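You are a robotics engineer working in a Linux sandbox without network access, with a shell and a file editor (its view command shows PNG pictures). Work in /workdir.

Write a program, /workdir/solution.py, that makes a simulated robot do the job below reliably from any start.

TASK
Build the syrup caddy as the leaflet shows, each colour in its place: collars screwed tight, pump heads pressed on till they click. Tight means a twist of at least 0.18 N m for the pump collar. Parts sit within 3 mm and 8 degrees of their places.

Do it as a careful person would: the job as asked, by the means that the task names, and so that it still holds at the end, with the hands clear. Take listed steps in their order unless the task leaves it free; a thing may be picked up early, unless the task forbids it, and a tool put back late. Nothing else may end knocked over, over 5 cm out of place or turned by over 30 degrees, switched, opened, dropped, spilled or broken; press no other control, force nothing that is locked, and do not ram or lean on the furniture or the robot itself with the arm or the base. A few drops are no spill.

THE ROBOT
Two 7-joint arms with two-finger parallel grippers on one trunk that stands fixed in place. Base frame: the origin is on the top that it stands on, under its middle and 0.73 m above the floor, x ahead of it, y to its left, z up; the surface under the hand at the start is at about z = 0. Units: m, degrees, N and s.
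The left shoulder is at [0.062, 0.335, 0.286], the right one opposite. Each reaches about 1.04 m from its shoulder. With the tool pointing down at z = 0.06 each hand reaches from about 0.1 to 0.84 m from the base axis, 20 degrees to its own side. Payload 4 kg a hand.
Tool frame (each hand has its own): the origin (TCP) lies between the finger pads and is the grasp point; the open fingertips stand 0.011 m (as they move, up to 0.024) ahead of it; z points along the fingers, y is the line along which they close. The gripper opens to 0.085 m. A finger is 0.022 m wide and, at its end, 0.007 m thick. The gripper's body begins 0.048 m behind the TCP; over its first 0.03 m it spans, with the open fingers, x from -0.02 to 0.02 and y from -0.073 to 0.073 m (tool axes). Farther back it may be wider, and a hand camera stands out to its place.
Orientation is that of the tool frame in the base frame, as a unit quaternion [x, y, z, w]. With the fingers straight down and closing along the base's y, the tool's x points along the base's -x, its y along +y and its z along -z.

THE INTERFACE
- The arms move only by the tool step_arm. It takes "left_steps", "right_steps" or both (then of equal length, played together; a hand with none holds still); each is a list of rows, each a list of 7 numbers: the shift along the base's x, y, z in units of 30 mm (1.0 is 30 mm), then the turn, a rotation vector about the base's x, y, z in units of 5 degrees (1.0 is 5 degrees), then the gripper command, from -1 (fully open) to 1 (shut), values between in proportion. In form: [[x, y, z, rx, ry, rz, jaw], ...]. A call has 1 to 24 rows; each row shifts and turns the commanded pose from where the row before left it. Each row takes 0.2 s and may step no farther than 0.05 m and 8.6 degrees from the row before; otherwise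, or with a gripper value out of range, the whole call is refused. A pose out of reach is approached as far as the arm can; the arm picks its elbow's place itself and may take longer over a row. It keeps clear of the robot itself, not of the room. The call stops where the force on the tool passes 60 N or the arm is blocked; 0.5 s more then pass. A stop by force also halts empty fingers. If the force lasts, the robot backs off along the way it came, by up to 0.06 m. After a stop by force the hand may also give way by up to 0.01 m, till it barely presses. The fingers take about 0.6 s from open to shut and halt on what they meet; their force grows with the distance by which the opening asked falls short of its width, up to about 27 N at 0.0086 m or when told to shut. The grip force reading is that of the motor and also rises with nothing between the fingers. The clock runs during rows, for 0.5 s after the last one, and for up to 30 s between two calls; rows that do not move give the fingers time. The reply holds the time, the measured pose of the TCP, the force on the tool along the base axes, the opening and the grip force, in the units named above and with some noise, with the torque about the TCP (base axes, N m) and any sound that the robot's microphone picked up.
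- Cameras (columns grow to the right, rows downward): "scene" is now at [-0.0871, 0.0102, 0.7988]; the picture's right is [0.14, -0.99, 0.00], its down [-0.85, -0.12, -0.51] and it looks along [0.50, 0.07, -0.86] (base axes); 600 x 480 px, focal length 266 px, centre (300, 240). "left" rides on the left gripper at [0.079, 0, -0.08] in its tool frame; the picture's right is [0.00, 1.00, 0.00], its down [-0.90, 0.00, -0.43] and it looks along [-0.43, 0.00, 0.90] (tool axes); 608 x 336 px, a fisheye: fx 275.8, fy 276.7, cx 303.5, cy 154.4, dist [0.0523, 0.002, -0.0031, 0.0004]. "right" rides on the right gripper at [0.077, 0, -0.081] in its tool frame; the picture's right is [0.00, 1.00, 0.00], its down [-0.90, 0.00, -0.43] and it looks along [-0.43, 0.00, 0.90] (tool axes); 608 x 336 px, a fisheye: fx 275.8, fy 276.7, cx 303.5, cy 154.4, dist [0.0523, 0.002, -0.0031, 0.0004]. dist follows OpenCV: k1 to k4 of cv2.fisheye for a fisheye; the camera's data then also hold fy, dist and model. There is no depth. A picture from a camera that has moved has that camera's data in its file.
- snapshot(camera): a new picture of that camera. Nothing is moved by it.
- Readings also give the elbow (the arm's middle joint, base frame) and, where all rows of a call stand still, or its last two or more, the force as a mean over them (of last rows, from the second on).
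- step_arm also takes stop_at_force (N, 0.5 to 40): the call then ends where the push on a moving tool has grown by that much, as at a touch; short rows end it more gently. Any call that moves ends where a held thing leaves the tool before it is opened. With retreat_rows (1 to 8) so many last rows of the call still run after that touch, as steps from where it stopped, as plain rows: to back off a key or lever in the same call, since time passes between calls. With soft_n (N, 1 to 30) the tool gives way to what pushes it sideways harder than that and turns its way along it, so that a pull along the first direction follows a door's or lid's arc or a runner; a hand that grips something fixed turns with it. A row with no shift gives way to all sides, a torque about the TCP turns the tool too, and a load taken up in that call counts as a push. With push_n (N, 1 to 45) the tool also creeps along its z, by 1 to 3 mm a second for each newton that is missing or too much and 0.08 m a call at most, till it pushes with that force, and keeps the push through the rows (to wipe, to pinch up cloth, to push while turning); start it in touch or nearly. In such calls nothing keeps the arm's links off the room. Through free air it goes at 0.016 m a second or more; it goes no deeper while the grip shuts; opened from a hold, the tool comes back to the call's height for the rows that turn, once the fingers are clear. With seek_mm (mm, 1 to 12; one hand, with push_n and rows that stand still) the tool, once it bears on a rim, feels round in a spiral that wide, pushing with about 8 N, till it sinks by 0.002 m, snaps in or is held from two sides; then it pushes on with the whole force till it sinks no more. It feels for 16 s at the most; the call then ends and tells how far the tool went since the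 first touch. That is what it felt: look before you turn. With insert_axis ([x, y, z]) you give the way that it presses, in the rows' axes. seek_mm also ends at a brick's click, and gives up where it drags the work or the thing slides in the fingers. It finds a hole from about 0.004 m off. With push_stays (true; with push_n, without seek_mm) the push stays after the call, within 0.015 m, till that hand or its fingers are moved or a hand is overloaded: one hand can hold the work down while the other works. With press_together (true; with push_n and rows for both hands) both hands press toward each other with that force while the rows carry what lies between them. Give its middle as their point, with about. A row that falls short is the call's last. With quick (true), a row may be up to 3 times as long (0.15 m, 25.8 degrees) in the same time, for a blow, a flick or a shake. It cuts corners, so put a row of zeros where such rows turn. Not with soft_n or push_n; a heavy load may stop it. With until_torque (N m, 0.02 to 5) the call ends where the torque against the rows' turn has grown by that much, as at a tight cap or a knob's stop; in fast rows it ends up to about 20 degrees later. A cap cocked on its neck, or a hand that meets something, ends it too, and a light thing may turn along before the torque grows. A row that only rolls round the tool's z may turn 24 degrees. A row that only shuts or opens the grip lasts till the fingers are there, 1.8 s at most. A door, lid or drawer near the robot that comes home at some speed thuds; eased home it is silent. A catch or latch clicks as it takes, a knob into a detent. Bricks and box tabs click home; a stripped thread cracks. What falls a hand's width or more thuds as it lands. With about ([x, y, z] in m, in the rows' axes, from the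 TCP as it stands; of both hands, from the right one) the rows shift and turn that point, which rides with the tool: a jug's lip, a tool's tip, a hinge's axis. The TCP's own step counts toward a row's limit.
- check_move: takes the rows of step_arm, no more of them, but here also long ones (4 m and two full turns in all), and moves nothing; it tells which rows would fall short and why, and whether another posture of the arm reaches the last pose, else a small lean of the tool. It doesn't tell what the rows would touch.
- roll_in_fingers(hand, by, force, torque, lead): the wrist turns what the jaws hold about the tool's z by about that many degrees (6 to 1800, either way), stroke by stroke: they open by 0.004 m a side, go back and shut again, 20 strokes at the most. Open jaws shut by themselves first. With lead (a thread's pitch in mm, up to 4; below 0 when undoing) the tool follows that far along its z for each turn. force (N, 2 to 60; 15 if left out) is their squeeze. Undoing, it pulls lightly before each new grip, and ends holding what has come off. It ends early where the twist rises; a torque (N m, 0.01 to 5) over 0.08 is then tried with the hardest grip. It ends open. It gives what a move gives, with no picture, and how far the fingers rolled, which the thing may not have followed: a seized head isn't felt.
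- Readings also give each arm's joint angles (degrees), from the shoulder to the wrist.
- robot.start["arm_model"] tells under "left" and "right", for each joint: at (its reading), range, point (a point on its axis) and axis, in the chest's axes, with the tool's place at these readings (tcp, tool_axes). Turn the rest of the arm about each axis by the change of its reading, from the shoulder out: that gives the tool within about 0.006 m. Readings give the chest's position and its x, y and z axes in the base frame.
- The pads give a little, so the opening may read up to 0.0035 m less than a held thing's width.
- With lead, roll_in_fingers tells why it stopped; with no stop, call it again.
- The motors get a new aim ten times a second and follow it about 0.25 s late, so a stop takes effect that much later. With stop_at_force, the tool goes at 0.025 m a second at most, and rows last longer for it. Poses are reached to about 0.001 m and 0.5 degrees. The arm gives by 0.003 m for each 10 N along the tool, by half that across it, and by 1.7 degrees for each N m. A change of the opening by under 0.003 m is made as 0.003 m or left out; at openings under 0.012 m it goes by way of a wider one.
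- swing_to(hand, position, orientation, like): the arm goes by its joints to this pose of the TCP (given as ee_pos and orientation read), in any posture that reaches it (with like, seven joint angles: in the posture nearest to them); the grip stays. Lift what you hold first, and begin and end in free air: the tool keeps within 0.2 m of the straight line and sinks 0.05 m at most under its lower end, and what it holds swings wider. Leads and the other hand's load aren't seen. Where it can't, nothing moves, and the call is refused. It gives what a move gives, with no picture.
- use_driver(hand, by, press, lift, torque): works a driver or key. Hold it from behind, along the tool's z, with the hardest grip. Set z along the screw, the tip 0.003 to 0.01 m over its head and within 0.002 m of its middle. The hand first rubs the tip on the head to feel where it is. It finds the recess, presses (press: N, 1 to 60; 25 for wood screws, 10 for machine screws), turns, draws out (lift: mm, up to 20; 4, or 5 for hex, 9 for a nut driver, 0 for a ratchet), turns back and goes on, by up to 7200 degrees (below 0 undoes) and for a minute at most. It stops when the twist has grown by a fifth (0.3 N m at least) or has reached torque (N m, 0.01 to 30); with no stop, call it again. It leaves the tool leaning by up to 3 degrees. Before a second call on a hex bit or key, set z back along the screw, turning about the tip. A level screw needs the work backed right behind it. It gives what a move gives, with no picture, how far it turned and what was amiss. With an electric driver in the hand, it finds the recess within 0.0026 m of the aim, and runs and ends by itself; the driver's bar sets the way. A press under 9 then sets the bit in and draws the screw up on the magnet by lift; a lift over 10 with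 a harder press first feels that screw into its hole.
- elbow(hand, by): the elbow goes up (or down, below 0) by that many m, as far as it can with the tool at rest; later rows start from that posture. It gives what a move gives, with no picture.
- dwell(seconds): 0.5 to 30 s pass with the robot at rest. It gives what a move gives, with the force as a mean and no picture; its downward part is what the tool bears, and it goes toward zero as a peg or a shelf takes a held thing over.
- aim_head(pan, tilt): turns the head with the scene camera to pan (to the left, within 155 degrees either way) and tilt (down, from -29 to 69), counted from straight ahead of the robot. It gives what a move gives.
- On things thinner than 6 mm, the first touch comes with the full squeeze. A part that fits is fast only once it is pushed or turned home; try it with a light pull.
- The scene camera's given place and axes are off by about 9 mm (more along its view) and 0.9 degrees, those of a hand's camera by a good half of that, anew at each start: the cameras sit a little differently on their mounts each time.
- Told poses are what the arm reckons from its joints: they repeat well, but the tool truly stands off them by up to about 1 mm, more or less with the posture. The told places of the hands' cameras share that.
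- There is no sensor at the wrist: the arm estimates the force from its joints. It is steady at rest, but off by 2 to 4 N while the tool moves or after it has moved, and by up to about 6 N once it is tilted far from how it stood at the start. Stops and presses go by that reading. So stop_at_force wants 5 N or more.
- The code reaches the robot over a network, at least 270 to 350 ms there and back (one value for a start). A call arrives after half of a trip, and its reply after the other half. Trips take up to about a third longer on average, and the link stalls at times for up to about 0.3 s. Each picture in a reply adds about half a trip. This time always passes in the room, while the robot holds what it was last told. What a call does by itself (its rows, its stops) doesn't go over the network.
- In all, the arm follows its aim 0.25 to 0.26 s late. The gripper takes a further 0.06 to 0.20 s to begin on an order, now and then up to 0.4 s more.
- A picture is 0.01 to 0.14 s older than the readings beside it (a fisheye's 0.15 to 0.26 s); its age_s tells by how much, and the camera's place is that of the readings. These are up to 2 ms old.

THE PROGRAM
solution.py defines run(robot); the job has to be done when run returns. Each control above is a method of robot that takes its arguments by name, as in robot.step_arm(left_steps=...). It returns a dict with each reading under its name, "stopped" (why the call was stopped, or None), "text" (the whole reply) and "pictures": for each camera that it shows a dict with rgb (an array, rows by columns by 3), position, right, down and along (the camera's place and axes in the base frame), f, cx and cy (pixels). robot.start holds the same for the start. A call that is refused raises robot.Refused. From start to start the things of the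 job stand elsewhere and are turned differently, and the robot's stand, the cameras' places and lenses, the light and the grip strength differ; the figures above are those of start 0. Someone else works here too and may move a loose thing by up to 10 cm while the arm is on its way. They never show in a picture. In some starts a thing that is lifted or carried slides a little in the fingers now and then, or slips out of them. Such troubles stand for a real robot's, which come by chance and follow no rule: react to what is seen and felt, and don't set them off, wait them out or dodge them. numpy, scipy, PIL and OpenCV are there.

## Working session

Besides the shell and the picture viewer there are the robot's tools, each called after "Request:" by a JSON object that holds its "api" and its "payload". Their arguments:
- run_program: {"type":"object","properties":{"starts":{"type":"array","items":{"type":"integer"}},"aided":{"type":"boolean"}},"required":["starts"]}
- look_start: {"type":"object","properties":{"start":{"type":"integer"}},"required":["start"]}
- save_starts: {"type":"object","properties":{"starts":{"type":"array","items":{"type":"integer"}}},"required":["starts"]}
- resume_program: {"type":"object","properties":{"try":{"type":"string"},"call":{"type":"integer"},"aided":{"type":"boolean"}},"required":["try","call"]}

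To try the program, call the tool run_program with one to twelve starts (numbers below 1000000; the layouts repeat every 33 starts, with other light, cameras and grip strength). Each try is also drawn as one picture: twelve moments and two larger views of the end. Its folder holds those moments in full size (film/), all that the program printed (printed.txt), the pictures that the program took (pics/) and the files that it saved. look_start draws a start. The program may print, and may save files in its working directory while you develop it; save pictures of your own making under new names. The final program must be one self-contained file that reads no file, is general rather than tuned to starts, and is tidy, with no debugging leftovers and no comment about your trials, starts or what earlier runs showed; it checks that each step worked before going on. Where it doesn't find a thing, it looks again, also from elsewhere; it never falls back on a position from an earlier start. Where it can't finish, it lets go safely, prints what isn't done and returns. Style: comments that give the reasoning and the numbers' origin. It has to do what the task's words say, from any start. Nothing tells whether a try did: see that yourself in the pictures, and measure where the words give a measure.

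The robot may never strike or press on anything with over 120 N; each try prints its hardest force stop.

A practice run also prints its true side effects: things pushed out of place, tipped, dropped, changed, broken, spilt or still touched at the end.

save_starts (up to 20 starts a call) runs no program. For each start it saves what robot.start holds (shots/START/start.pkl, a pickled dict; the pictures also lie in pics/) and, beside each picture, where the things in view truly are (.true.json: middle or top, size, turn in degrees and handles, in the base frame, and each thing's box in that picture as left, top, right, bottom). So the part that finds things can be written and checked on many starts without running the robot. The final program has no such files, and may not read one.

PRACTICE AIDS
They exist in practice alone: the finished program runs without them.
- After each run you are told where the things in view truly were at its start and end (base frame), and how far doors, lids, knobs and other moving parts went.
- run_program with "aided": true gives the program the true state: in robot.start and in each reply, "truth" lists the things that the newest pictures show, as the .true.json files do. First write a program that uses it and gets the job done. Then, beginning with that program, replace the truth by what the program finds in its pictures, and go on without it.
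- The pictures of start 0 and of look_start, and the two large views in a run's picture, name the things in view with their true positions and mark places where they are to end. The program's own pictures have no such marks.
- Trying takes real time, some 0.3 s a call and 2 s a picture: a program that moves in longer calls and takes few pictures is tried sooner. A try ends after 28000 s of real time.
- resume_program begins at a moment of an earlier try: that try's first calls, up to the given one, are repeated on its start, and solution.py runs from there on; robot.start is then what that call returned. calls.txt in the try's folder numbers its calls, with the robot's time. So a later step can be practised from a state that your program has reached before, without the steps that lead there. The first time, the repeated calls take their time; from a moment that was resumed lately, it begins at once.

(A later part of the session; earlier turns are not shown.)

```bash
cd /workdir; grep -E "changed by as much|blocked|passed its" runs/013_start0/log.txt runs/013_start3/log.txt | grep -E " step_arm | swing_to " | grep -v "'stop_at_force': 15" | cut -c1-250; grep -E " (swing_to|step_arm) r" runs/013_start0/log.txt | head -14 | tail -4 | cut -c1-200; sed -n 1,5p runs/013_start0/calls.txt | cut -c1-300; grep -n "^10[34]" runs/013_start0/calls.txt | cut -c1-600
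```

```text
runs/013_start0/log.txt: 273.8    39    104 step_arm l {'left_steps': 13, 'stop_at_force': 9} [255.0 -150.3 178.8|t179.9 y-103.0] F [0.1, 0.1, -1.7] w 0.0273 q [67, 35, -2, 83, 1, 62, 34] stopped in row 5 (left hand): the force on the tool changed by
runs/013_start0/log.txt: 314.0    47    121 step_arm l {'left_steps': 13, 'stop_at_force': 9} [252.8 -150.7 177.5|t179.1 y-29.0] F [-0.4, 0.6, 3.0] w 0.0273 q [68, 34, -1, 84, 2, 62, -40] stopped in row 6 (left hand): the force on the tool changed by
runs/013_start0/log.txt: 350.1    52    139 step_arm l {'left_steps': 13, 'stop_at_force': 9} [255.8 -151.2 178.3|t178.6 y-71.6] F [-0.9, 1.7, 1.7] w 0.0273 q [66, 36, -2, 81, 1, 65, 3] stopped in row 5 (left hand): the force on the tool changed by a
runs/013_start0/log.txt: 391.9    61    156 step_arm l {'left_steps': 13, 'stop_at_force': 9} [256.6 -152.9 178.1|t178.9 y3.1] F [-1.1, -0.8, 1.2] w 0.0273 q [68, 36, 0, 81, 0, 65, -70] stopped in row 6 (left hand): the force on the tool changed by a
runs/013_start0/log.txt: 442.8    68    174 step_arm l {'left_steps': 13, 'stop_at_force': 9} [257.6 -151.6 177.7|t178.6 y-132.5] F [3.9, 0.8, 0.2] w 0.0268 q [66, 36, -1, 80, 0, 65, 65] stopped in row 5 (left hand): the force on the tool changed by 
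runs/013_start0/log.txt: 481.3    72    192 step_arm l {'left_steps': 13, 'stop_at_force': 9} [253.2 -155.2 174.5|t177.2 y33.9] F [1.9, -0.7, -1.7] w 0.0268 q [69, 37, -1, 80, 3, 65, -105] stopped in row 6 (left hand): the force on the tool changed b
runs/013_start0/log.txt: 535.4    78    210 step_arm l {'left_steps': 13, 'stop_at_force': 9} [260.7 -150.0 178.0|t176.8 y-161.8] F [1.2, 2.9, 0.3] w 0.0273 q [63, 35, -3, 83, -2, 62, 97] stopped in row 5 (left hand): the force on the tool changed by
runs/013_start0/log.txt: 615.5    87    237 step_arm l {'left_steps': 13, 'stop_at_force': 9} [261.6 -152.4 178.6|t176.7 y79.1] F [0.7, 1.6, 2.6] w 0.0273 q [67, 35, 2, 83, -5, 62, -141] stopped in row 6 (left hand): the force on the tool changed by 
runs/013_start0/log.txt: 667.3    93    254 step_arm l {'left_steps': 13, 'stop_at_force': 9} [258.9 -154.6 158.0|t177.4 y169.9] F [-0.7, 0.1, 2.0] w 0.0273 q [66, 36, 0, 85, -3, 58, 125] stopped in row 10 (left hand): the force on the tool changed b
runs/013_start0/log.txt: 731.2    99    281 step_arm r {'right_steps': 19, 'stop_at_force': 8} [341.2 -23.6 153.3|t179.2 y95.8] F [1.2, 0.7, 1.4] w 0.0117 q [45, 26, -3, 105, 2, 50, 47] stopped in row 19 (right hand): the force on the tool changed by
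runs/013_start0/log.txt: 773.3   103    302 step_arm r {'right_steps': 18, 'stop_at_force': 8} [357.0 153.1 155.7|t173.6 y157.0] F [-0.5, 1.8, 2.5] w 0.0117 q [61, 42, -2, 74, 8, 64, 91] stopped in row 18 (right hand): the force on the tool changed b
runs/013_start3/log.txt: 272.4    38    105 step_arm l {'left_steps': 13, 'stop_at_force': 9} [254.5 -214.3 178.3|t179.8 y-103.6] F [0.9, 0.7, 1.8] w 0.0266 q [69, 42, -2, 68, 2, 70, 32] stopped in row 6 (left hand): the force on the tool changed by 
runs/013_start3/log.txt: 315.2    47    123 step_arm l {'left_steps': 13, 'stop_at_force': 9} [254.9 -216.2 178.5|t179.3 y-29.1] F [0.7, 0.0, 0.6] w 0.0266 q [69, 43, -2, 67, 0, 70, -41] stopped in row 6 (left hand): the force on the tool changed by 
runs/013_start3/log.txt: 347.8    51    140 step_arm l {'left_steps': 13, 'stop_at_force': 9} [256.6 -216.4 178.5|t178.4 y-74.6] F [0.8, 1.8, 2.5] w 0.0266 q [69, 43, 0, 67, -2, 71, 6] stopped in row 6 (left hand): the force on the tool changed by as
runs/013_start3/log.txt: 389.4    60    157 step_arm l {'left_steps': 13, 'stop_at_force': 9} [256.4 -220.4 178.5|t177.8 y-0.8] F [0.2, 0.6, 2.2] w 0.0266 q [69, 45, -1, 63, 0, 74, -70] stopped in row 6 (left hand): the force on the tool changed by a
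runs/013_start3/log.txt: 432.8    68    174 step_arm l {'left_steps': 13, 'stop_at_force': 9} [259.2 -216.1 177.1|t177.4 y-133.1] F [1.4, 1.1, 1.0] w 0.0266 q [68, 44, -2, 64, -1, 73, 64] stopped in row 6 (left hand): the force on the tool changed by
runs/013_start3/log.txt: 476.1    74    193 step_arm l {'left_steps': 13, 'stop_at_force': 9} [256.8 -220.5 177.4|t177.0 y32.0] F [0.6, -0.1, 0.9] w 0.0266 q [70, 46, 0, 62, 0, 76, -102] stopped in row 6 (left hand): the force on the tool changed by 
runs/013_start3/log.txt: 758.2   141    280 swing_to r {} [152.0 -712.2 192.3|t151.3 y-59.3] F [0.5, 1.3, -0.4] w 0.068 q [-71, 38, 1, 81, 6, 89, 11] stopped (right hand): the arm was blocked (forearm on something outside); the commanded pose is now 
 118.0    27    39 step_arm r {'right_steps': 1} [420.0 -199.7 269.4|t174.9 y-115.0] F [0.8, 1.0, 0.6] w 0.0681 q [17, 10, 1, 103, -4, 64, -130] 
 123.9    27    40 swing_to r {} [326.4 294.7 191.0|t169.9 y37.0] F [1.6, 0.6, 0.5] w 0.0681 q [69, 50, -1, 51, 6, 71, -34] 
 127.8    27    42 step_arm r {'right_steps': 11, 'stop_at_force': 12} [326.6 292.9 130.8|t169.9 y36.8] F [1.7, 0.6, 1.4] w 0.0681 q [69, 53, -1, 57, 6, 62, -35] 
 130.7    28    44 step_arm r {'right_steps': 1} [327.1 295.2 130.6|t169.9 y37.3] F [1.3, 0.2, 0.7] w 0.0681 q [69, 53, -1, 56, 7, 62, -34] 
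1 7.8 s swing_to
2 10.4 s swing_to
3 10.8 s snapshot
4 13.5 s swing_to
5 13.9 s snapshot
103:103 271.9 s step_arm
104:104 273.8 s step_arm
```

View /workdir/runs/013_start0/film.png

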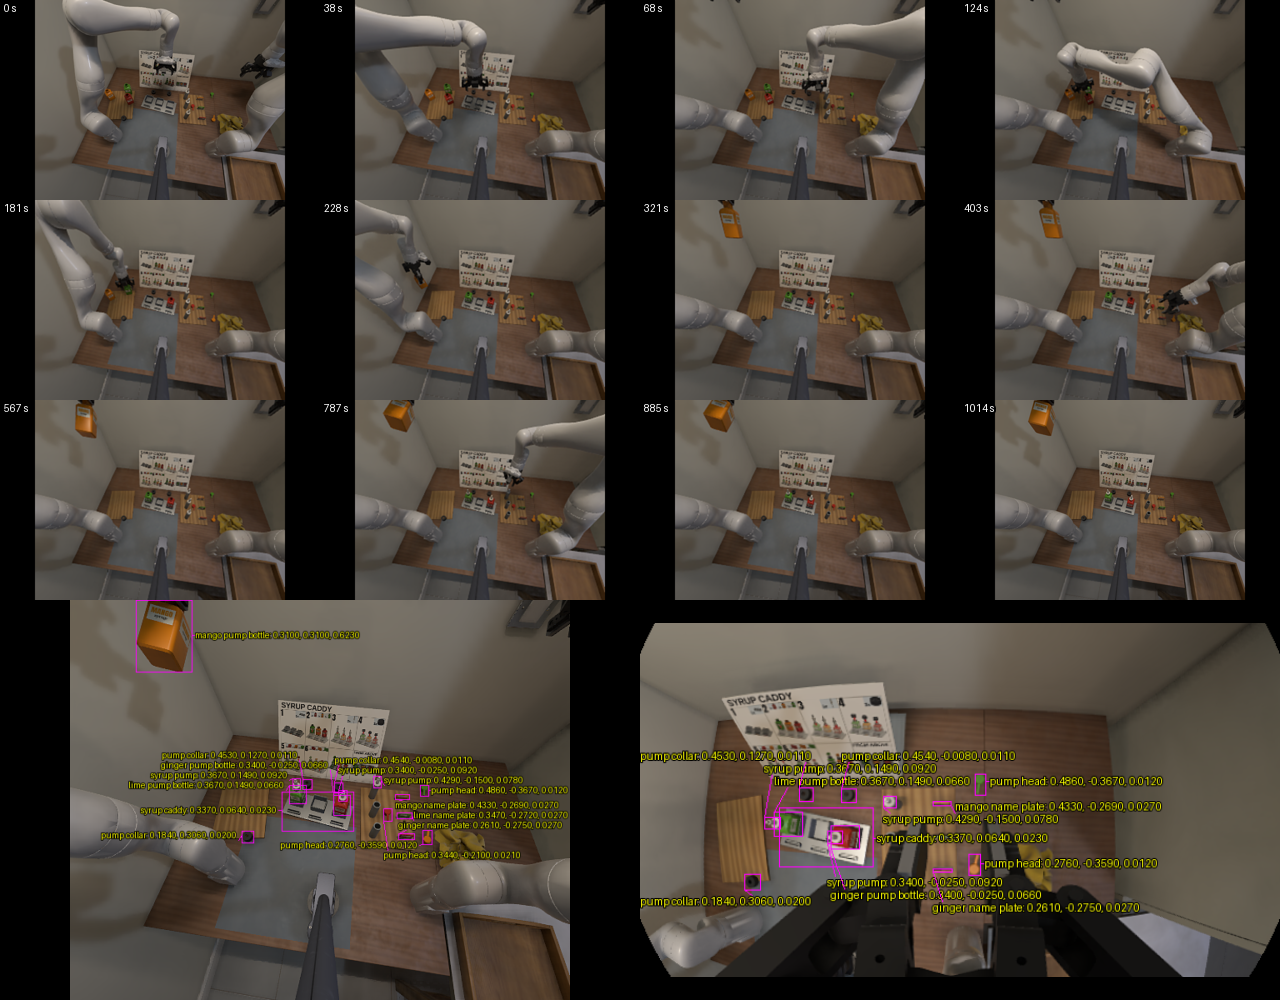

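```bash
cd /workdir; T=$(grep -m1 PRINT runs/013_start20/log.txt | awk '{print int($1)}'); grep -E "recognise" runs/013_start20/log.txt | head -4 | cut -c1-160;  W=230 dev/L 013_start20 100 $((T+75)) 'fit grey|fit white' | head -90
```

```text
  93.7    11 = recognise (metal caddy) -> 0.5782 [393.7 40.4 -0.2|t0.2 y-89.4] ERR[ 1.6  0.3 -0.7] true t0 y-89.0
  93.7    12 = recognise (lime bottle) -> 0.6588 [662.5 328.9 1.1|t0.4 y41.5] ERR[3.2 1.1 1.1] true t0 y133.0
  93.7    13 = recognise (mango bottle) -> 0.6896 [187.2 390.9 0.8|t0.1 y80.1] ERR[-0.9  1.9  0.8] true t0 y-100.0
  93.7    14 = recognise (ginger bottle) -> 0.702 [597.1 456.4 0.9|t0.1 y53.1] ERR[2.1 4.5 0.9] true t0 y51.0
115 39 st l {1} [349.9 309.9 660.3|t145.0 y-0.0] F [1.6, 0.2, -1.5] w 0.0685 
122 40 sw r [349.8 -309.6 659.8|t145.0 y0.2] F [1.2, 0.5, 0.0] w 0.0853 
126 41 sw l [597.0 457.0 190.6|t179.9 y-36.8] F [0.5, -0.3, -0.5] w 0.0685 
130 43 st l {12, sf: 12} [596.7 456.6 122.4|t179.9 y-36.8] F [0.5, -0.7, -0.1] w 0.0685 
130 fit ginger bottle v19 [597.1 456.4 0.9|t0.1 y53.1] -> [594.0 452.7 0.8|t0.9 y51.3] share 0.60
130 fit ginger bottle v19 [595.0 452.5 3.4|t0.6 y50.1] -> [594.6 452.3 3.4|t0.8 y50.2] share 0.52
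130 = confirm (ginger bottle v19) -> True [594.6 452.3 3.4|t0.8 y50.2] ERR[-0.  -0.3  3.4] true t0 y51.0
133 45 st l {1} [595.9 451.8 124.6|t179.4 y-40.0] F [0.1, -0.2, 1.4] w 0.0685 
137 46 st l {13, sf: 9} [594.7 450.8 75.2|t179.5 y-40.0] F [1.4, -1.6, 0.5] w 0.0685 
138 47 st l {1, sf: 9} [594.7 451.3 74.6|t179.1 y-40.0] F [1.8, -1.8, 0.8] w 0.0685 
140 48 st l {1} [594.8 451.2 75.0|t179.1 y-39.6] F [1.8, -1.8, 1.3] w 0.0532 
143 49 st l {9} [594.8 451.6 247.0|t179.0 y-39.6] F [2.3, -0.3, 0.1] w 0.0532 
143 fit ginger bottle v20 [594.0 452.5 175.4|t1.0 y50.4] -> [592.9 451.3 175.3|t1.0 y50.9] share 0.50
143 search ginger bottle v20 [594.0 452.5 175.4|t1.0 y50.4] -> [591.4 451.4 170.8|t0.6 y51.6] share 0.66
143 = measure_held (left) -> v20 [591.4 451.4 170.8|t0.6 y51.6] ERR[-2.4  0.9 -1.2] true t0 y51.0 inhand [-1.2 2.5 76.2|t178.7 y-91.2]
143 = to_go_on (left) -> (build [410.6 -47.5 12.8|t0.2 y0.6]) 
143 > insert (left [410.6 -47.5 12.8|t0.2 y0.6] True)
146 51 sw l [579.8 245.6 285.5|t178.1 y-56.9] F [2.2, 1.0, -0.8] w 0.0532 
148 52 sw l [411.4 -50.3 250.9|t178.5 y-90.6] F [0.9, 1.1, 0.3] w 0.0532 
154 53 st l {20, sf: 12} [411.8 -49.9 136.6|t178.5 y-90.6] F [0.2, -1.5, -0.5] w 0.0532 
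154 fit ginger bottle v21 [410.6 -47.1 60.4|t0.2 y0.6] -> [411.0 -47.8 60.8|t0.7 y0.4] share 0.63
154 search ginger bottle v21 [410.6 -47.1 60.4|t0.2 y0.6] -> [411.5 -48.0 61.3|t1.0 y0.3] share 0.67
154 = measure_held (left) -> v21 [411.0 -47.8 60.8|t0.7 y0.4] ERR[-1.6  1.4 -1.3] true t1 y0.0 inhand [-0.4 2.0 75.9|t178.5 y-91.1]
154 fit metal caddy v21 [393.7 40.4 -0.2|t0.2 y-89.4] -> [393.0 40.6 -0.2|t0.2 y-89.7] share 0.53
154 = measure_seat (ginger bottle v21) -> [409.5 -47.3 12.7|t0.2 y-89.7] caddy [393.0 40.6 -0.2|t0.2 y-89.7] ERR[ 0.9  0.6 -0.7] true t0 y-89.0
156 55 st l {2, sf: 12} [410.9 -49.6 126.9|t178.5 y-90.6] F [0.1, -0.6, 0.4] w 0.0532 
159 56 st l {17, sf: 15} [410.3 -49.5 115.3|t178.4 y-90.6] F [-0.6, 0.6, 2.5] w 0.0532 stopped in row 9 (left hand): the force on the tool changed by as much as was asked; the commanded pose now lies on the row's line, as far alon
159 = lower (left [409.5 -47.3 12.7|t0.2 y0.3] 0.032 15) -> None high 26.7
178 57 st l {2, 'push_n': 15, 'seek_mm': 4, 'insert_axis': [0, 0, -1]} [403.6 -49.5 87.3|t178.5 y-91.8] F [5.2, 2.9, 8.0] w 0.0532 
178 = feel_in (15) -> left joints allow a turn about the tool's z of: [180.0, -260.0] | the left tool went since the first touch: [-0.0064, 0.0004, -0.0011] 
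180 58 st l {1} [403.7 -49.4 87.2|t178.5 y-91.7] F [2.7, 0.9, 0.0] w 0.0676 
181 59 st l {4} [400.0 -50.6 132.0|t178.4 y-91.6] F [0.9, -0.1, -1.4] w 0.0676 
183 60 st l {1} [403.2 -50.8 137.4|t178.6 y-91.7] F [1.7, 0.1, -0.9] w 0.0676 
183 fit metal caddy v22 [393.0 40.6 -0.2|t0.2 y-89.7] -> [388.9 39.6 -0.3|t0.2 y-90.5] share 0.48
183 = measure_seat (ginger bottle v22) -> [404.0 -48.6 12.6|t0.2 y-90.5] caddy [388.9 39.6 -0.3|t0.2 y-90.5] ERR[-0.2  0.6 -0.8] true t0 y-91.0
183 fit ginger bottle v22 [409.5 -47.3 12.7|t0.2 y0.3] -> [409.4 -48.7 12.5|t1.2 y-0.4] share 0.24
183 ! check (ginger bottle v22) the ginger bottle doesn't seem to sit right
183 ! build_in (ginger bottle) the ginger bottle doesn't seem to sit right
183 PRINT Trying again: the ginger bottle doesn't seem to sit right.
183 CK 1 call 61
183 > build_in (ginger bottle)
183 > find (ginger bottle)
183 > look_at ([ 0.4084 -0.0482  0.04  ])
184 62 st l {2} [403.0 -50.5 191.5|t178.5 y-91.7] F [0.3, -0.7, 0.7] w 0.0676 
188 63 sw l [350.0 309.9 660.1|t145.0 y-0.1] F [0.3, 0.4, 0.4] w 0.0676 
191 64 sw r [411.5 -30.1 186.1|t165.1 y80.2] F [0.8, 0.6, 0.0] w 0.0853 
195 66 sw r [346.9 -25.5 188.1|t149.8 y159.9] F [1.7, -0.3, 0.5] w 0.0853 
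201 68 sw r [474.1 -48.6 186.9|t150.3 y0.1] F [-1.5, 1.2, -0.1] w 0.0853 
201 = recognise (ginger bottle) -> 0.5449 [404.1 -49.7 16.5|t0.7 y-0.8] ERR[-0.3 -0.2  3.4] true t0 y0.0
201 = to_pick (ginger bottle) -> (left G(0, 0, 0) build [404.0 -48.6 12.6|t0.2 y89.5]) 
208 70 st l {1} [350.0 309.9 660.1|t145.0 y-0.1] F [0.4, 0.3, 0.2] w 0.0676 
212 71 sw r [349.6 -310.3 659.3|t144.8 y0.0] F [1.1, 1.9, -0.2] w 0.0853 
216 72 sw l [402.6 -48.4 190.6|t179.4 y-90.8] F [0.7, -1.1, -1.9] w 0.0676 
219 74 st l {9, sf: 12} [403.7 -48.8 137.8|t179.1 y-90.8] F [2.0, -1.2, -1.4] w 0.0676 
219 fit ginger bottle v27 [404.1 -49.7 16.5|t0.7 y-0.8] -> [404.1 -51.0 15.9|t1.8 y-0.2] share 0.58
219 fit ginger bottle v27 [404.2 -48.3 14.1|t1.0 y-0.6] -> [404.0 -48.7 14.0|t0.9 y-0.5] share 0.67
219 = confirm (ginger bottle v27) -> True [404.0 -48.7 14.0|t0.9 y-0.5] ERR[-0.8 -0.1  1. ] true t0 y0.0
222 76 st l {1} [402.3 -49.0 135.5|t179.3 y-90.3] F [2.2, -0.9, -1.8] w 0.0676 
225 77 st l {13, sf: 9} [404.4 -49.0 84.5|t179.3 y-90.3] F [1.0, -1.6, 0.3] w 0.0676 
226 78 st l {1, sf: 9} [402.9 -49.4 86.3|t178.7 y-90.8] F [0.8, -1.6, -0.1] w 0.0676 
228 79 st l {1} [403.0 -49.5 86.3|t178.8 y-90.8] F [1.1, -1.6, 0.3] w 0.0532 
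231 80 st l {9} [402.5 -49.3 247.3|t178.8 y-90.8] F [1.1, -0.4, 0.5] w 0.0532 
231 fit ginger bottle v28 [403.6 -48.1 175.0|t1.2 y-0.8] -> [403.3 -48.0 174.8|t1.7 y-0.5] share 0.67
231 search ginger bottle v28 [403.6 -48.1 175.0|t1.2 y-0.8] -> [403.4 -47.9 174.3|t1.9 y-0.6] share 0.69
231 = measure_held (left) -> v28 [403.3 -48.0 174.8|t1.7 y-0.5] ERR[-1.3  0.7  0.8] true t2 y-1.0 inhand [-0.4 0.4 72.5|t179.1 y-90.3]
231 = to_go_on (left) -> (build [404.0 -48.6 12.6|t0.2 y-0.5]) 
231 > insert (left [404.0 -48.6 12.6|t0.2 y-0.5] True)
238 82 st l {20, sf: 12} [404.3 -49.5 130.6|t179.3 y-90.8] F [1.7, -0.3, -0.8] w 0.0532 
238 fit ginger bottle v29 [403.2 -48.6 58.1|t0.2 y-0.5] -> [403.2 -48.7 58.2|t0.7 y-0.4] share 0.67
238 search ginger bottle v29 [403.2 -48.6 58.1|t0.2 y-0.5] -> [403.2 -48.7 58.2|t0.8 y-0.4] share 0.68
238 = measure_held (left) -> v29 [403.2 -48.7 58.2|t0.7 y-0.4] ERR[-1.2  1.8  0.2] true t0 y-1.0 inhand [-0.2 0.4 72.4|t178.6 y-90.4]
238 fit metal caddy v29 [388.9 39.6 -0.3|t0.2 y-90.5] -> [389.2 39.8 -0.4|t0.2 y-90.8] share 0.59
238 = measure_seat (ginger bottle v29) -> [403.9 -48.4 12.6|t0.2 y-90.8] caddy [389.2 39.8 -0.4|t0.2 y-90.8] ERR[ 0.1  0.8 -0.9] true t0 y-91.0
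240 84 st l {2, sf: 12} [404.9 -49.9 123.3|t178.7 y-91.3] F [2.5, 0.2, -1.7] w 0.0532 
244 85 st l {17, sf: 15} [405.1 -49.9 85.7|t178.6 y-90.8] F [-1.2, 1.3, 6.4] w 0.0532 
244 = lower (left [403.9 -48.4 12.6|t0.2 y-0.8] 0.032 15) -> None high 0.7
246 86 st l {1} [405.1 -49.8 85.8|t178.6 y-90.8] F [1.1, -0.6, 0.9] w 0.0676 
248 87 st l {4} [406.6 -50.7 132.4|t178.6 y-90.8] F [0.5, -1.1, -0.7] w 0.0676 
248 fit metal caddy v30 [389.2 39.8 -0.4|t0.2 y-90.8] -> [388.6 39.8 -0.4|t0.2 y-90.5] share 0.48
248 = measure_seat (ginger bottle v30) -> [403.8 -48.4 12.5|t0.2 y-90.5] caddy [388.6 39.8 -0.4|t0.2 y-90.5] ERR[-0.5  0.7 -0.9] true t0 y-91.0
248 fit ginger bottle v30 [403.9 -48.4 12.6|t0.2 y-0.8] -> [404.9 -48.3 12.8|t0.7 y-1.6] share 0.66
248 = check (ginger bottle v30) -> None [404.9 -48.3 12.8|t0.7 y-1.6] ERR[-0.8  0.8 -0.2] true t0 y0.0
248 CK 2 call 88
248 > build_in (lime bottle)
248 = to_pick (lime bottle) -> (left G(0, 0, 0) build [405.4 127.6 12.7|t0.2 y-90.5]) 
250 89 st l {1} [406.4 -50.7 132.1|t178.6 y-90.8] F [0.5, -1.2, -0.7] w 0.0676 
251 90 st l {2} [406.2 -51.3 192.4|t178.7 y-90.8] F [0.9, -1.2, 0.9] w 0.0676 
255 91 sw l [431.1 102.1 28.3|t150.2 y-38.4] F [2.3, -0.5, 7.9] w 0.0692 stopped (left hand): the force on the tool passed its limit at 78 N (the readings are from after the stop); the commanded pose is now the measured one
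255 ! build_in (lime bottle) the left arm was stopped: stopped (left hand): the force on the tool passed its limit at 78 N (the readings are from after the stop); the commanded pose is now the measured one
255 PRINT Trying again: the left arm was stopped: stopped (left hand): the force on the tool passed its limit at 78 N (the readings are from after the stop); the commanded pose is now the measured one.
```

```bash
cd /workdir; T=$(grep -m1 PRINT runs/013_start14/log.txt | awk '{print int($1)}'); W=210 dev/L 013_start14 $((T-130)) $((T+8)) 'fit grey|fit white' | tail -85
```

```text
225 = measure_seat (lime bottle v30) -> [392.8 73.4 12.7|t0.2 y-92.2] caddy [373.5 -13.9 -0.4|t0.2 y-92.2] ERR[-0.6 -1.9 -0.9] true t0 y-92.0
225 fit lime bottle v30 [391.7 73.7 12.7|t0.3 y-2.0] -> [393.3 74.4 12.1|t0.7 y-2.8] share 0.74
225 = check (lime bottle v30) -> None [393.3 74.4 12.1|t0.7 y-2.8] ERR[-1.  -1.2 -0.9] true t0 y87.0
225 CK 2 call 88
225 > build_in (mango bottle)
225 = to_pick (mango bottle) -> (left G(2, 40, 0) stage [230.0 0.0 0.0|t0.0 y-120.0]) 
233 89 st l {1} [350.5 310.3 659.8|t145.1 y-0.0] F [-1.9, 0.4, 3.1] w 0.068 
235 90 st r {2} [368.5 74.6 192.9|t148.5 y-1.5] F [0.2, -0.2, -1.0] w 0.068 
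240 91 sw r [350.0 -310.0 660.4|t144.8 y-0.0] F [-0.9, -0.1, -0.5] w 0.068 
244 92 sw l [191.6 362.4 191.7|t140.0 y15.9] F [1.6, -0.7, 5.5] w 0.068 
249 94 st l {16, sf: 12} [192.2 363.1 101.3|t140.1 y16.3] F [-0.8, -1.9, 3.5] w 0.068 
249 fit mango bottle v32 [157.8 352.3 1.7|t0.2 y16.2] -> [157.3 350.3 1.5|t0.8 y15.7] share 0.71
249 fit mango bottle v32 [158.7 351.2 2.3|t0.3 y14.8] -> [157.7 350.7 2.2|t0.5 y14.6] share 0.66
249 = confirm (mango bottle v32) -> True [157.7 350.7 2.2|t0.5 y14.6] ERR[-1.   0.3  2.2] true t0 y-75.0
252 96 st l {1} [193.4 358.3 101.1|t139.8 y15.1] F [-1.7, 0.6, 2.8] w 0.068 
256 97 st l {13, sf: 9} [162.5 352.4 63.1|t139.9 y15.1] F [0.5, -0.2, 2.2] w 0.068 
257 98 st l {1, sf: 9} [161.9 350.5 63.3|t139.9 y15.1] F [0.1, 0.3, 2.2] w 0.068 
259 99 st l {1} [161.9 350.6 63.7|t139.9 y15.0] F [0.0, 0.4, 2.3] w 0.0527 
262 100 st l {9} [161.2 351.0 236.7|t139.9 y15.1] F [-1.5, -1.7, -0.2] w 0.0508 
262 fit mango bottle v33 [157.1 350.7 175.2|t0.7 y14.6] -> [158.4 350.5 176.7|t2.2 y13.9] share 0.63
262 search mango bottle v33 [157.1 350.7 175.2|t0.7 y14.6] -> [159.3 350.7 176.0|t5.0 y14.2] share 0.69
262 = measure_held (left) -> v33 [158.4 350.5 176.7|t2.2 y13.9] ERR[-0.4 -0.4  2.7] true t2 y-75.0 inhand [36.5 0.5 47.7|t137.7 y0.9]
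262 = to_go_on (left) -> (stage [230.0 80.0 0.0|t0.0 y30.0]) 
262 > set_down (left [230.0 80.0 0.0|t0.0 y30.0])
274 102 sw l [234.2 83.0 233.9|t137.8 y30.7] F [-0.9, -0.3, -0.1] w 0.0508 
281 103 st l {24, sf: 12} [234.4 82.7 95.0|t137.4 y31.1] F [-0.7, -1.0, 3.5] w 0.0508 
282 104 st l {1, sf: 12} [234.6 82.7 89.0|t137.4 y31.0] F [-0.9, -1.9, 3.3] w 0.0508 
282 fit mango bottle v34 [230.0 80.0 29.2|t0.4 y29.9] -> [229.1 80.1 29.8|t0.5 y30.2] share 0.61
282 search mango bottle v34 [230.0 80.0 29.2|t0.4 y29.9] -> [229.7 80.8 28.8|t3.0 y28.8] share 0.69
282 = measure_held (left) -> v34 [229.1 80.1 29.8|t0.5 y30.2] ERR[-0.6 -0.3  2.8] true t0 y-59.0 inhand [35.6 -0.0 47.7|t137.5 y0.5]
284 106 st l {4, sf: 12} [234.7 83.4 69.0|t137.9 y30.8] F [-1.2, -2.3, 3.9] w 0.0508 
285 107 st l {1, sf: 12} [234.9 83.3 69.1|t137.4 y29.9] F [-0.8, -1.5, 3.8] w 0.0508 
287 108 st l {6, sf: 6} [235.2 82.8 61.9|t137.3 y30.2] F [-0.8, -2.4, 4.4] w 0.0508 stopped in row 6 (left hand): the force on the tool changed by as much as was asked; the commanded pose now lies on the row's 
287 = lower (left [230.0 80.0 0.0|t0.0 y30.0] 0.004 6) -> None high 2.8
289 109 st l {1} [235.2 82.8 61.8|t137.3 y30.2] F [-1.1, -2.2, 3.9] w 0.0671 
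290 110 st l {4} [264.0 99.8 99.1|t137.3 y30.2] F [-1.3, -1.9, 0.5] w 0.0671 
290 = to_pick (mango bottle) -> (right G(0, 0, 0) build [389.5 -14.5 12.7|t0.2 y87.8]) 
294 112 st r {1} [350.2 -310.0 660.1|t145.0 y-0.1] F [-1.1, -0.4, -0.6] w 0.068 
295 113 st l {3} [263.8 100.8 192.4|t137.7 y30.3] F [-0.3, -2.1, 1.4] w 0.0671 
299 114 sw l [350.3 309.9 659.9|t145.1 y0.0] F [-1.6, -1.5, 0.4] w 0.0671 
302 115 sw r [229.8 80.1 189.6|t179.7 y29.9] F [0.6, -1.1, -0.6] w 0.068 
306 117 st r {12, sf: 12} [229.7 80.2 121.5|t179.7 y29.9] F [-0.7, -1.1, -0.9] w 0.068 
306 fit mango bottle v37 [230.0 80.0 0.0|t0.0 y30.0] -> [228.7 80.0 -0.4|t0.8 y29.8] share 0.60
306 fit mango bottle v37 [229.2 79.9 1.5|t0.7 y30.3] -> [229.4 79.5 1.5|t0.6 y30.3] share 0.55
306 = confirm (mango bottle v37) -> True [229.4 79.5 1.5|t0.6 y30.3] ERR[-1.1 -0.8  1.5] true t0 y-59.0
309 119 st r {1} [230.6 78.6 123.1|t179.3 y30.4] F [-0.7, 0.4, -1.2] w 0.068 
312 120 st r {13, sf: 9} [230.8 78.9 72.2|t179.2 y30.4] F [0.4, -0.3, -1.3] w 0.068 
313 121 st r {1, sf: 9} [229.7 79.0 73.6|t179.3 y30.4] F [0.0, 0.1, -0.5] w 0.068 
315 122 st r {1} [229.8 79.1 73.7|t179.3 y30.4] F [0.1, 0.3, -0.3] w 0.0533 
318 123 st r {9} [230.1 78.7 246.8|t179.3 y30.4] F [0.3, -0.2, -1.7] w 0.0533 
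318 fit mango bottle v38 [229.7 79.4 174.6|t0.7 y30.4] -> [229.4 78.3 173.7|t0.6 y30.2] share 0.67
318 search mango bottle v38 [229.7 79.4 174.6|t0.7 y30.4] -> [229.6 77.9 173.0|t0.2 y30.6] share 0.71
318 = measure_held (right) -> v38 [229.4 78.3 173.7|t0.6 y30.2] ERR[-1.  -1.9  0.7] true t0 y-59.0 inhand [-0.6 0.8 73.1|t179.7 y0.2]
318 = to_go_on (right) -> (build [389.5 -14.5 12.7|t0.2 y87.8]) 
318 > insert (right [389.5 -14.5 12.7|t0.2 y87.8] True)
324 125 sw r [388.5 -14.6 247.1|t179.6 y88.1] F [0.2, -0.2, -1.9] w 0.0533 
329 126 st r {20, sf: 12} [388.3 -14.8 133.3|t179.6 y88.1] F [-1.4, -0.1, -1.5] w 0.0533 
329 fit mango bottle v39 [389.6 -15.3 60.2|t0.6 y87.8] -> [389.7 -15.0 60.2|t1.0 y88.1] share 0.70
329 search mango bottle v39 [389.6 -15.3 60.2|t0.6 y87.8] -> [389.9 -15.0 60.3|t1.1 y88.3] share 0.71
329 = measure_held (right) -> v39 [389.7 -15.0 60.2|t1.0 y88.1] ERR[-0.2 -2.2  0.2] true t1 y-2.0 inhand [-0.3 0.9 73.1|t179.4 y-0.1]
329 fit metal caddy v39 [373.5 -13.9 -0.4|t0.2 y-92.2] -> [374.2 -13.5 -0.4|t0.3 y-92.0] share 0.51
329 = measure_seat (mango bottle v39) -> [390.1 -14.1 12.7|t0.3 y-92.0] caddy [374.2 -13.5 -0.4|t0.3 y-92.0] ERR[ 0.1 -1.5 -0.9] true t0 y-92.0
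332 128 st r {2, sf: 12} [389.7 -13.2 123.9|t179.7 y88.1] F [-1.1, 0.1, -1.0] w 0.0533 
336 129 st r {17, sf: 15} [390.2 -12.5 87.1|t179.2 y87.7] F [-1.3, -1.9, 7.6] w 0.0533 
336 = lower (right [390.1 -14.1 12.7|t0.3 y88.0] 0.032 15) -> None high 1.3
338 130 st r {1} [390.0 -12.7 87.1|t179.2 y87.7] F [-0.2, -1.1, -0.7] w 0.068 
339 131 st r {4} [390.5 -13.1 133.3|t179.2 y87.7] F [-0.6, -1.0, -0.8] w 0.068 
339 fit metal caddy v40 [374.2 -13.5 -0.4|t0.3 y-92.0] -> [374.0 -13.7 -0.4|t0.3 y-92.2] share 0.49
339 = measure_seat (mango bottle v40) -> [389.9 -14.3 12.7|t0.3 y-92.2] caddy [374.0 -13.7 -0.4|t0.3 y-92.2] ERR[-0.1 -1.7 -0.9] true t0 y-92.0
339 fit mango bottle v40 [390.1 -14.1 12.7|t0.3 y88.0] -> [390.8 -14.3 12.8|t0.4 y88.3] share 0.75
339 = check (mango bottle v40) -> None [390.8 -14.3 12.8|t0.4 y88.3] ERR[ 0.5 -1.3 -0.2] true t0 y-2.0
339 CK 3 call 132
339 > build_in (white pump)
339 = to_pick (white pump) -> (right G(0, 0, 0) build [386.5 -102.2 22.7|t0.3 y42.8]) 
343 133 st r {1} [390.9 -12.7 133.5|t179.4 y87.6] F [-0.5, -0.2, -2.1] w 0.0281 
345 134 st r {2} [390.6 -12.5 197.2|t179.6 y87.6] F [0.1, -0.8, -1.1] w 0.0259 stopped in row 2 (right hand): the held thing left the tool; the commanded pose is now the measured one
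345 ! build_in (white pump) the right hand was stopped: stopped in row 2 (right hand): the held thing left the tool; the commanded pose is now the measured one
345 PRINT Trying again: the right hand was stopped: stopped in row 2 (right hand): the held thing left the tool; the commanded pose is now the measured one.
345 CK 4 call 134
345 > build_in (white pump)
345 = to_pick (white pump) -> (right G(0, 0, 0) build [386.5 -102.2 22.7|t0.3 y42.8]) 
347 135 st r {1} [390.6 -12.6 197.0|t179.7 y87.6] F [0.1, -0.9, -1.1] w 0.0259 
350 136 sw r [303.5 -216.3 197.3|t179.9 y33.4] F [0.8, -0.5, -1.9] w 0.0259 
352 138 st r {2, sf: 12} [303.3 -214.5 187.5|t180.0 y33.5] F [0.3, 0.4, -1.2] w 0.0259 
352 = confirm (white pump v42) -> True [303.2 -216.0 9.2|t0.1 y3.5] ERR[-0.8 -1.2  0.2] true t0 y-90.0
```

```bash
cd /workdir; cat src/p4_world.py
```

```text
# ---------------------------------------------------------------------------------------- the room

CELL = 5 * MM
XS, YS = np.arange(0.03, 0.78, CELL), np.arange(-0.66, 0.66, CELL)     # the part of the top that is mapped
LEAFLET = 420, 300                                                     # mm, an A3 sheet
FREE = (10, 10, 8, 20, 20, 20)                                         # slack of a thing that may lean
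FLAT = (10, 10, 0.7, 0.5, 0.5, 15)                                     # slack of a thing that rests on the level

# How each kind can rest: what points up in its frame, and after how much yaw it looks the same again.
# A lying bottle rests on its foot and its shoulder, a pump on its tube's end and its flange, a head on
# its skirt, its cap and its spout.
RESTS = {
    'bottle': [((0, 0, 1), 90), ((1, 0, 0.035), 360)],
    'pump': [((1, 0, 0.11), 360)],
    'collar': [((0, 0, 1), 1), ((0, 0, -1), 1), ((1, 0, 0), 180)],
    'head': [((0, 0, 1), 360), ((0, 0, -1), 360), ((-0.26, 0.94, 0.23), 360), ((-0.26, -0.94, 0.23), 360)],
    'plate': [((0, 1, 0), 180)],
}


def resting(up):
    """The least turn that brings a direction of a part's frame to the top."""
    axis = cross(np.array(up, float), UP)
    return turn(unit(axis) if norm(axis) > 1e-6 else 'x', angle_between(np.array(up, float), UP))


def mosaic(views, points, value, screens=None):
    """The mean over the views of value(view, pixels) at some points; near views count more."""
    total = count = np.zeros(points.shape[:-1])
    for view in views:
        pixels = view.project(points)
        weight = view.read(view.clear, pixels) * ramp(norm(points - view.eye), 0.62, 0.3)
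        if screens is not None:
            weight *= ~screens.hide(points.reshape(-1, 3), view.eye).reshape(weight.shape)
        total, count = total + weight * value(view, pixels), count + weight
    return total / np.maximum(count, 0.3)


def matching(colour):
    return lambda view, pixels: view.read(view.mask(colour), pixels) / 255


class World:
    """What is known of the room and of the things in it."""

    def __init__(self):
        self.views = []
        self.things = []        # everything with a pose
        self.caddy = self.leaflet = None
        self.order = COLOURS    # from left to right, as the leaflet shows
        self.walls = (0.6, 0.44)    # x of the wall ahead and y of the wall to the left; cautious till they are measured
        self.shares = {}        # maps of colour that were worked out before
        self.floor = np.zeros((len(XS), len(YS)))       # heights of the top and the boards
        self.bumps = self.floor                         # the same with the cloth and a cell's margin

    def screens(self, *without):
        return Screens([thing for thing in self.things if thing not in without])

    def read_leaflet(self, spots):
        """Finds the leaning sheet among the triangulated spots, balances the cameras on its paper and reads it."""
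        spots = spots[spots[:, 2] > 0.03]
        terms = np.c_[spots[:, 1:], np.ones(len(spots))]
        tries = [np.linalg.lstsq(terms[three], spots[three, 0], rcond=None)[0]
                 for three in np.random.default_rng(0).integers(len(spots), size=(60, 3))]
        on = max((np.abs(terms @ plane - spots[:, 0]) < 4 * MM for plane in tries), key=np.sum)
        skew, lean, ahead = np.linalg.lstsq(terms[on], spots[on, 0], rcond=None)[0]
        y = np.median(spots[on, 1])
        foot = shift(ahead + skew * y, y) @ turn('z', -90 - np.degrees(np.arctan(skew)))
        sheet = turn('x', -np.degrees(np.arctan(lean)))

        def on_sheet(left, right, low, high):
            return carry(foot @ sheet, grid(np.arange(left, right, 2), [0], np.arange(low, high, 2))[:, 0] * MM)

        for camera in {id(view.camera): view.camera for view in self.views}.values():
            shots = [(view, view.project(on_sheet(-120, 120, 20, 200))) for view in self.views if view.camera is camera]
            rgb = np.concatenate([view.read(view.rgb, pixels)[view.read(view.clear, pixels) > 0] for view, pixels in shots])
            camera.white = np.median(rgb[rgb.sum(1) > np.median(rgb.sum(1))], 0).astype(np.float32)
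        # Low down the paper stands out against the wooden top: that tells where its sides are.
        paper = mosaic(self.views, on_sheet(-340, 340, 4, 40), matching('grey')).mean(1)
        foot = foot @ shift((-340 + LEAFLET[0] / 2 + 2 * np.argmax(np.convolve(paper, np.ones(LEAFLET[0] // 2), 'valid'))) * MM)
        # The last of its eight panels shows the caddy from above, with the slots toward the reader.
        panel = on_sheet(LEAFLET[0] / 4, LEAFLET[0] / 2, 20, LEAFLET[1] * 0.4)
        columns = {colour: (mosaic(self.views, panel, matching(colour)) ** 2).sum(1) for colour in COLOURS}
        if min(column.sum() for column in columns.values()) < 2:
            raise Trouble("the leaflet can't be read")
        self.order = sorted(COLOURS, key=lambda colour: np.argmax(ndimage.gaussian_filter1d(columns[colour], 3)))
        # The stand behind the sheet is taken to fill the space under it.
        back, top = np.sin(np.arctan(lean)) * LEAFLET[1], np.cos(np.arctan(lean)) * LEAFLET[1]
        self.leaflet = Thing('leaflet', pose=foot @ sheet, shape=[Prism(0, LEAFLET[1], LEAFLET[0], 8, y=4)])
        steps = [Prism(0, top * k / 5, LEAFLET[0], back / 5, y=back * (k + 0.5) / 5) for k in range(1, 6)]
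        self.things += [self.leaflet, Thing('easel', pose=foot, shape=steps)]

    def map_room(self):
        """The grey walls begin where the wooden top ends; boards and cloth are told by their colours."""
        screens = Screens([self.leaflet])
        grey = mosaic(self.views, grid(XS, YS, [0.0])[:, :, 0], matching('grey'), screens)

        def wall(places, profile, beyond):
            rise = ndimage.gaussian_filter1d(profile, 1.5, order=1)
            return places[np.argmax(rise * (places > beyond))]

        beside = np.abs(np.abs(YS - self.leaflet.pose[1, 3]) - 0.32) < 0.08
        self.walls = (wall(XS, grey[:, beside].mean(1), self.leaflet.pose[0, 3] + 0.1),
                      wall(YS, grey[(XS > 0.2) & (XS < 0.65)].mean(0), self.leaflet.pose[1, 3] + 0.3))
        boards, cloth = (mosaic(self.views, grid(XS, YS, [BOARD])[:, :, 0], matching(colour), screens) > 0.5 for colour in ('board', 'cloth'))
        patches, count = ndimage.label(ndimage.binary_opening(boards, np.ones((3, 3))))
        for patch in range(1, count + 1):
            cells = np.argwhere(patches == patch)[:, ::-1].astype(np.int32)
            if len(cells) > 700:    # a third of a board
                cv2.fillConvexPoly(self.floor, np.rint(cv2.boxPoints(cv2.minAreaRect(cells))).astype(np.int32), BOARD)
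        # The crumpled cloth rises from its rim to about 30 mm.
        cloth = ndimage.binary_fill_holes(ndimage.binary_closing(ndimage.binary_opening(cloth, np.ones((2, 2))), iterations=2))
        self.bumps = ndimage.grey_dilation(np.maximum(self.floor, (ndimage.distance_transform_edt(cloth) * CELL).clip(0, 0.03)), 3)

    def floor_at(self, points, heights=None):
        i, j = (np.rint((points[..., k] - axis[0]) / CELL).astype(int).clip(0, len(axis) - 1) for k, axis in enumerate((XS, YS)))
        return (self.floor if heights is None else heights)[i, j]

    def skyline(self, held=None):
        """The height at which things are carried: 25 mm over the tallest loose thing."""
        return 0.025 + max([0.147] + [carry(thing.pose, thing.corners)[:, 2].max() for thing in self.things
                                      if thing.colour and thing is not held and thing.pose[2, 3] < 0.16])

    def clearance(self, balls, things):
        """For each row of balls, their least distance from the top, the walls and the things (50 mm at most)."""
        centres, radii = balls[..., :3], balls[..., 3]
        gaps = centres[..., 2] - self.floor_at(centres, self.bumps) + 2 * MM      # heights are known best
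        for axis, wall in enumerate(self.walls):
            gaps = np.minimum(gaps, wall - 6 * MM - centres[..., axis])     # a wall is found to about a map cell
        low, high = centres.min((0, 1)), centres.max((0, 1))
        for thing in things:
            if norm(thing.centre - thing.centre.clip(low, high)) < thing.reach + 0.1:
                near = norm(centres - thing.centre) < thing.reach + radii + 0.05
                gaps[near] = np.minimum(gaps[near], thing.distance(centres[near]))
        return (gaps - radii).min(-1).clip(None, 0.05)

    def best_views(self, thing, centre, views, count):
        """The views that show most of the thing there, the near ones first."""
        screens = self.screens(thing)
        probes = centre + 0.4 * thing.reach * np.r_[np.eye(3)[:2], -np.eye(3)[:2], [UP * 0.5, UP * 0.1]]
        worth = [np.mean(view.read(view.clear, view.project(probes)) * ~screens.hide(probes, view.eye)) / norm(centre - view.eye)
                 for view in views]
        return [views[k] for k in np.argsort(worth)[::-1][:count] if worth[k] > 0.3 * max(worth)]

    def find_caddy(self, caddy, views):
        """Edges at the plate's and at the sockets' height line up over the views: slide their pattern over them."""
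        def edges(view, pixels):
            logs = cv2.GaussianBlur(np.log(view.rgb[..., 2] + np.float32(20)), (0, 0), 1.2)
            return view.read(np.hypot(*np.gradient(logs)).clip(0, 0.08), pixels)

        sheets = []
        for prisms in (caddy.shape[:1], caddy.shape[1:4]):
            points = grid(XS, YS, [prisms[0].corners[-1, 2]])[:, :, 0]
            sheet = mosaic(views, points, edges, Screens([self.leaflet])) * mosaic(views, points, matching('grey')).clip(0.1, 0.5)
            sheets.append((prisms, sheet - ndimage.uniform_filter(sheet, 7)))
        guesses = []
        for yaw in range(-180, 180, 3):
            score = 0
            for prisms, sheet in sheets:
                pattern = np.zeros((65, 65), np.uint8)
                for prism in prisms:
                    corners = carry(turn('z', yaw), prism.corners[:len(prism.corners) // 2])[:, 1::-1] / CELL + 32
                    cv2.polylines(pattern, [np.rint(corners * 16).astype(np.int32)], True, 255, 1, cv2.LINE_AA, 4)
                score = score + cv2.filter2D(sheet.astype(np.float32), -1, pattern / np.float32(255))
            i, j = np.unravel_index(score.argmax(), score.shape)
            guesses.append((score[i, j], shift(XS[i], YS[j]) @ turn('z', yaw)))
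        return self.best_fit(caddy, [max(guesses, key=lambda guess: guess[0])[1]], views, FLAT)

    def best_fit(self, thing, guesses, views, slack):
        """Fits each guess; returns the best pose and the share of its outline that was found."""
        if not guesses:
            return None, 0.0
        screens = self.screens(thing)
        views = self.best_views(thing, carry(guesses[0], thing.middle), views, 7)
        if len(guesses) > 3:
            rough = [fit(thing, pose, views[:5], screens, slack, (8, 5, 3)) for pose in guesses]
            guesses = [pose for pose, _ in sorted(rough, key=lambda found: -found[1])[:3]]
        return max((fit(thing, pose, views, screens, slack) for pose in guesses), key=lambda found: found[1])

    def spots(self, colour, views, heights, size, count):
        """Places where the views agree on a patch of this colour and size that no known thing explains."""
        key = (colour, heights, *views)
        if key not in self.shares:
            self.shares[key] = np.mean([mosaic(views, grid(XS, YS, [z])[:, :, 0], matching(colour)) for z in heights], 0)
        share = self.shares[key]
        score = ndimage.gaussian_filter(share, size / CELL / 4) - ndimage.gaussian_filter(share, size / CELL)
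        peaks = np.argwhere((score == ndimage.maximum_filter(score, 7)) & (score > 0.03))
        peaks = peaks[np.argsort(-score[tuple(peaks.T)])]
        places = np.c_[XS[peaks[:, 0]], YS[peaks[:, 1]], np.full(len(peaks), np.mean(heights))]
        free = (places[:, 0] < self.walls[0]) & (places[:, 1] < self.walls[1])
        for thing in self.things:
            if thing.kind not in ('caddy', 'stand'):
                free &= thing.distance(places) > (10 * MM if thing.colour in (colour, '') else 0)
        return places[free][:count]

    def guesses(self, part, spot, views, ways, lifts):
        """The poses near the spot that the part's colour fills best without spilling over.

        `ways` are as in RESTS; `lifts` are the heights to try over the floor, in tenths of the part's reach.
        """
        cell = part.reach / 10
        corner = np.r_[spot[:2] - 18 * cell, 0]
        block = mosaic(self.best_views(part, spot, views, 7), corner + cell * grid(*[np.arange(37)] * 3), matching(part.colour)) ** 2
        probes = grid(*[np.arange(-12, 13) * cell] * 3).reshape(-1, 3) + part.middle
        depth = np.min([prism.distance(probes) for prism in part.shape], 0)
        inside, shell = (some[::len(some) // 60 + 1] for some in (probes[depth < 0.2 * cell], probes[np.abs(depth - 3 * cell) < cell / 2]))
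        nudges = grid(np.arange(-6, 7), np.arange(-6, 7), lifts).reshape(-1, 1, 1, 3)
        found = []
        for up, period in ways:
            rest = resting(up) @ shift(*-part.middle)
            height = self.floor_at(spot) - carry(rest, part.corners)[:, 2].min()
            poses = np.array([shift(*spot[:2], height) @ turn('z', yaw) @ rest for yaw in range(0, period, 12)])
            filled = []
            for points in (inside, shell):
                index = (np.rint((carry(poses, points) - corner) / cell).astype(int) + nudges).clip(0, 36)
                filled.append(np.mean(block[index[..., 0], index[..., 1], index[..., 2]], -1))
            score = filled[0] - 0.5 * filled[1]
            best = score.max(0)
            peaks = np.flatnonzero(best == ndimage.maximum_filter1d(best, 5, mode='wrap'))
            for yaw in peaks[np.argsort(-best[peaks])][:3]:
                found.append((best[yaw], moved(poses[yaw], nudges[score[:, yaw].argmax(), 0, 0] * cell)))
        found.sort(key=lambda guess: -guess[0])
        return [pose for score, pose in found[:7 if len(lifts) == 1 else 14] if score > max(0.03, 0.45 * found[0][0])]

    def fit_at(self, part, spot, views):
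        """The part's pose near a spot. It is taken to lean only where that fits clearly better than resting flat."""
        guesses = self.guesses(part, spot, views, RESTS[part.kind] + [(UP, 180)] * (part.kind == 'plate'), [0])
        pose, share = self.best_fit(part, guesses, views, FLAT)
        if pose is None or part.kind == 'plate' and share > 0.3:
            return pose, share
        starts = [pose] + guesses[:1]
        # On a board's edge a part leans away from the board.
        centre, ring = carry(pose, part.middle), Prism(0, 0, 2).corners / MM
        uphill = self.floor_at(centre + 0.8 * part.reach * ring) @ ring
        if norm(uphill) > BOARD:
            lean = turn(unit(cross(uphill, UP)), np.degrees(BOARD / part.reach))
            starts.append(shift(*centre[:2], part.middle[2] + BOARD / 2) @ lean @ turn('z', yaw_of(pose)) @ shift(*-part.middle))
        leaning, better = self.best_fit(part, starts, views, FREE)
        if 0.1 < max(share, better) < 0.45:
            # It may have come to rest on other things, any way up.
            ways = [(turn('z', round_about)[:3, :3] @ turn('y', tilt)[:3, 2], 360) for tilt in range(0, 181, 30)
                    for round_about in range(0, 360 // SYMMETRY[part.kind] if tilt % 180 else 1, 45)]
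            anyhow = self.best_fit(part, self.guesses(part, spot, views, ways, [0, 2, 4, 7, 10]), views, FREE)
            leaning, better = max((leaning, better), anyhow, key=lambda found: found[1])
        return (leaning, better) if better > share + 0.04 else (pose, share)

    def find_part(self, part, views):
        """Tries the likeliest spots of the part's colour."""
        heights, size = {'bottle': ((0.03, 0.05), 0.07), 'plate': ((0.012, 0.035), 0.04)}.get(part.kind, ((0.016,), 0.035))
        best = self.find_in_tube(part, views) if part.kind == 'pump' else (None, 0.0)
        for spot in self.spots(part.colour, views, heights, size, 4) if best[1] < 0.55 else ():
            best = max(best, self.fit_at(part, spot, views), key=lambda found: found[1])
            if best[1] > 0.5:
                break
        return best

    def find_in_tube(self, pump, views):
        """A pump stands in a grey tube, unless it has fallen."""
        both = Thing('pump', 'grey', shape=SHAPES['tube'] + pump.shape[3:])
        spots = self.spots('grey', views, (0.03, 0.06, 0.09, 0.12), 0.03, 3)
        return max((self.best_fit(both, [shift(*spot[:2], self.floor_at(spot))], views, FLAT) for spot in spots),
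                   key=lambda found: found[1], default=(None, 0.0))
```

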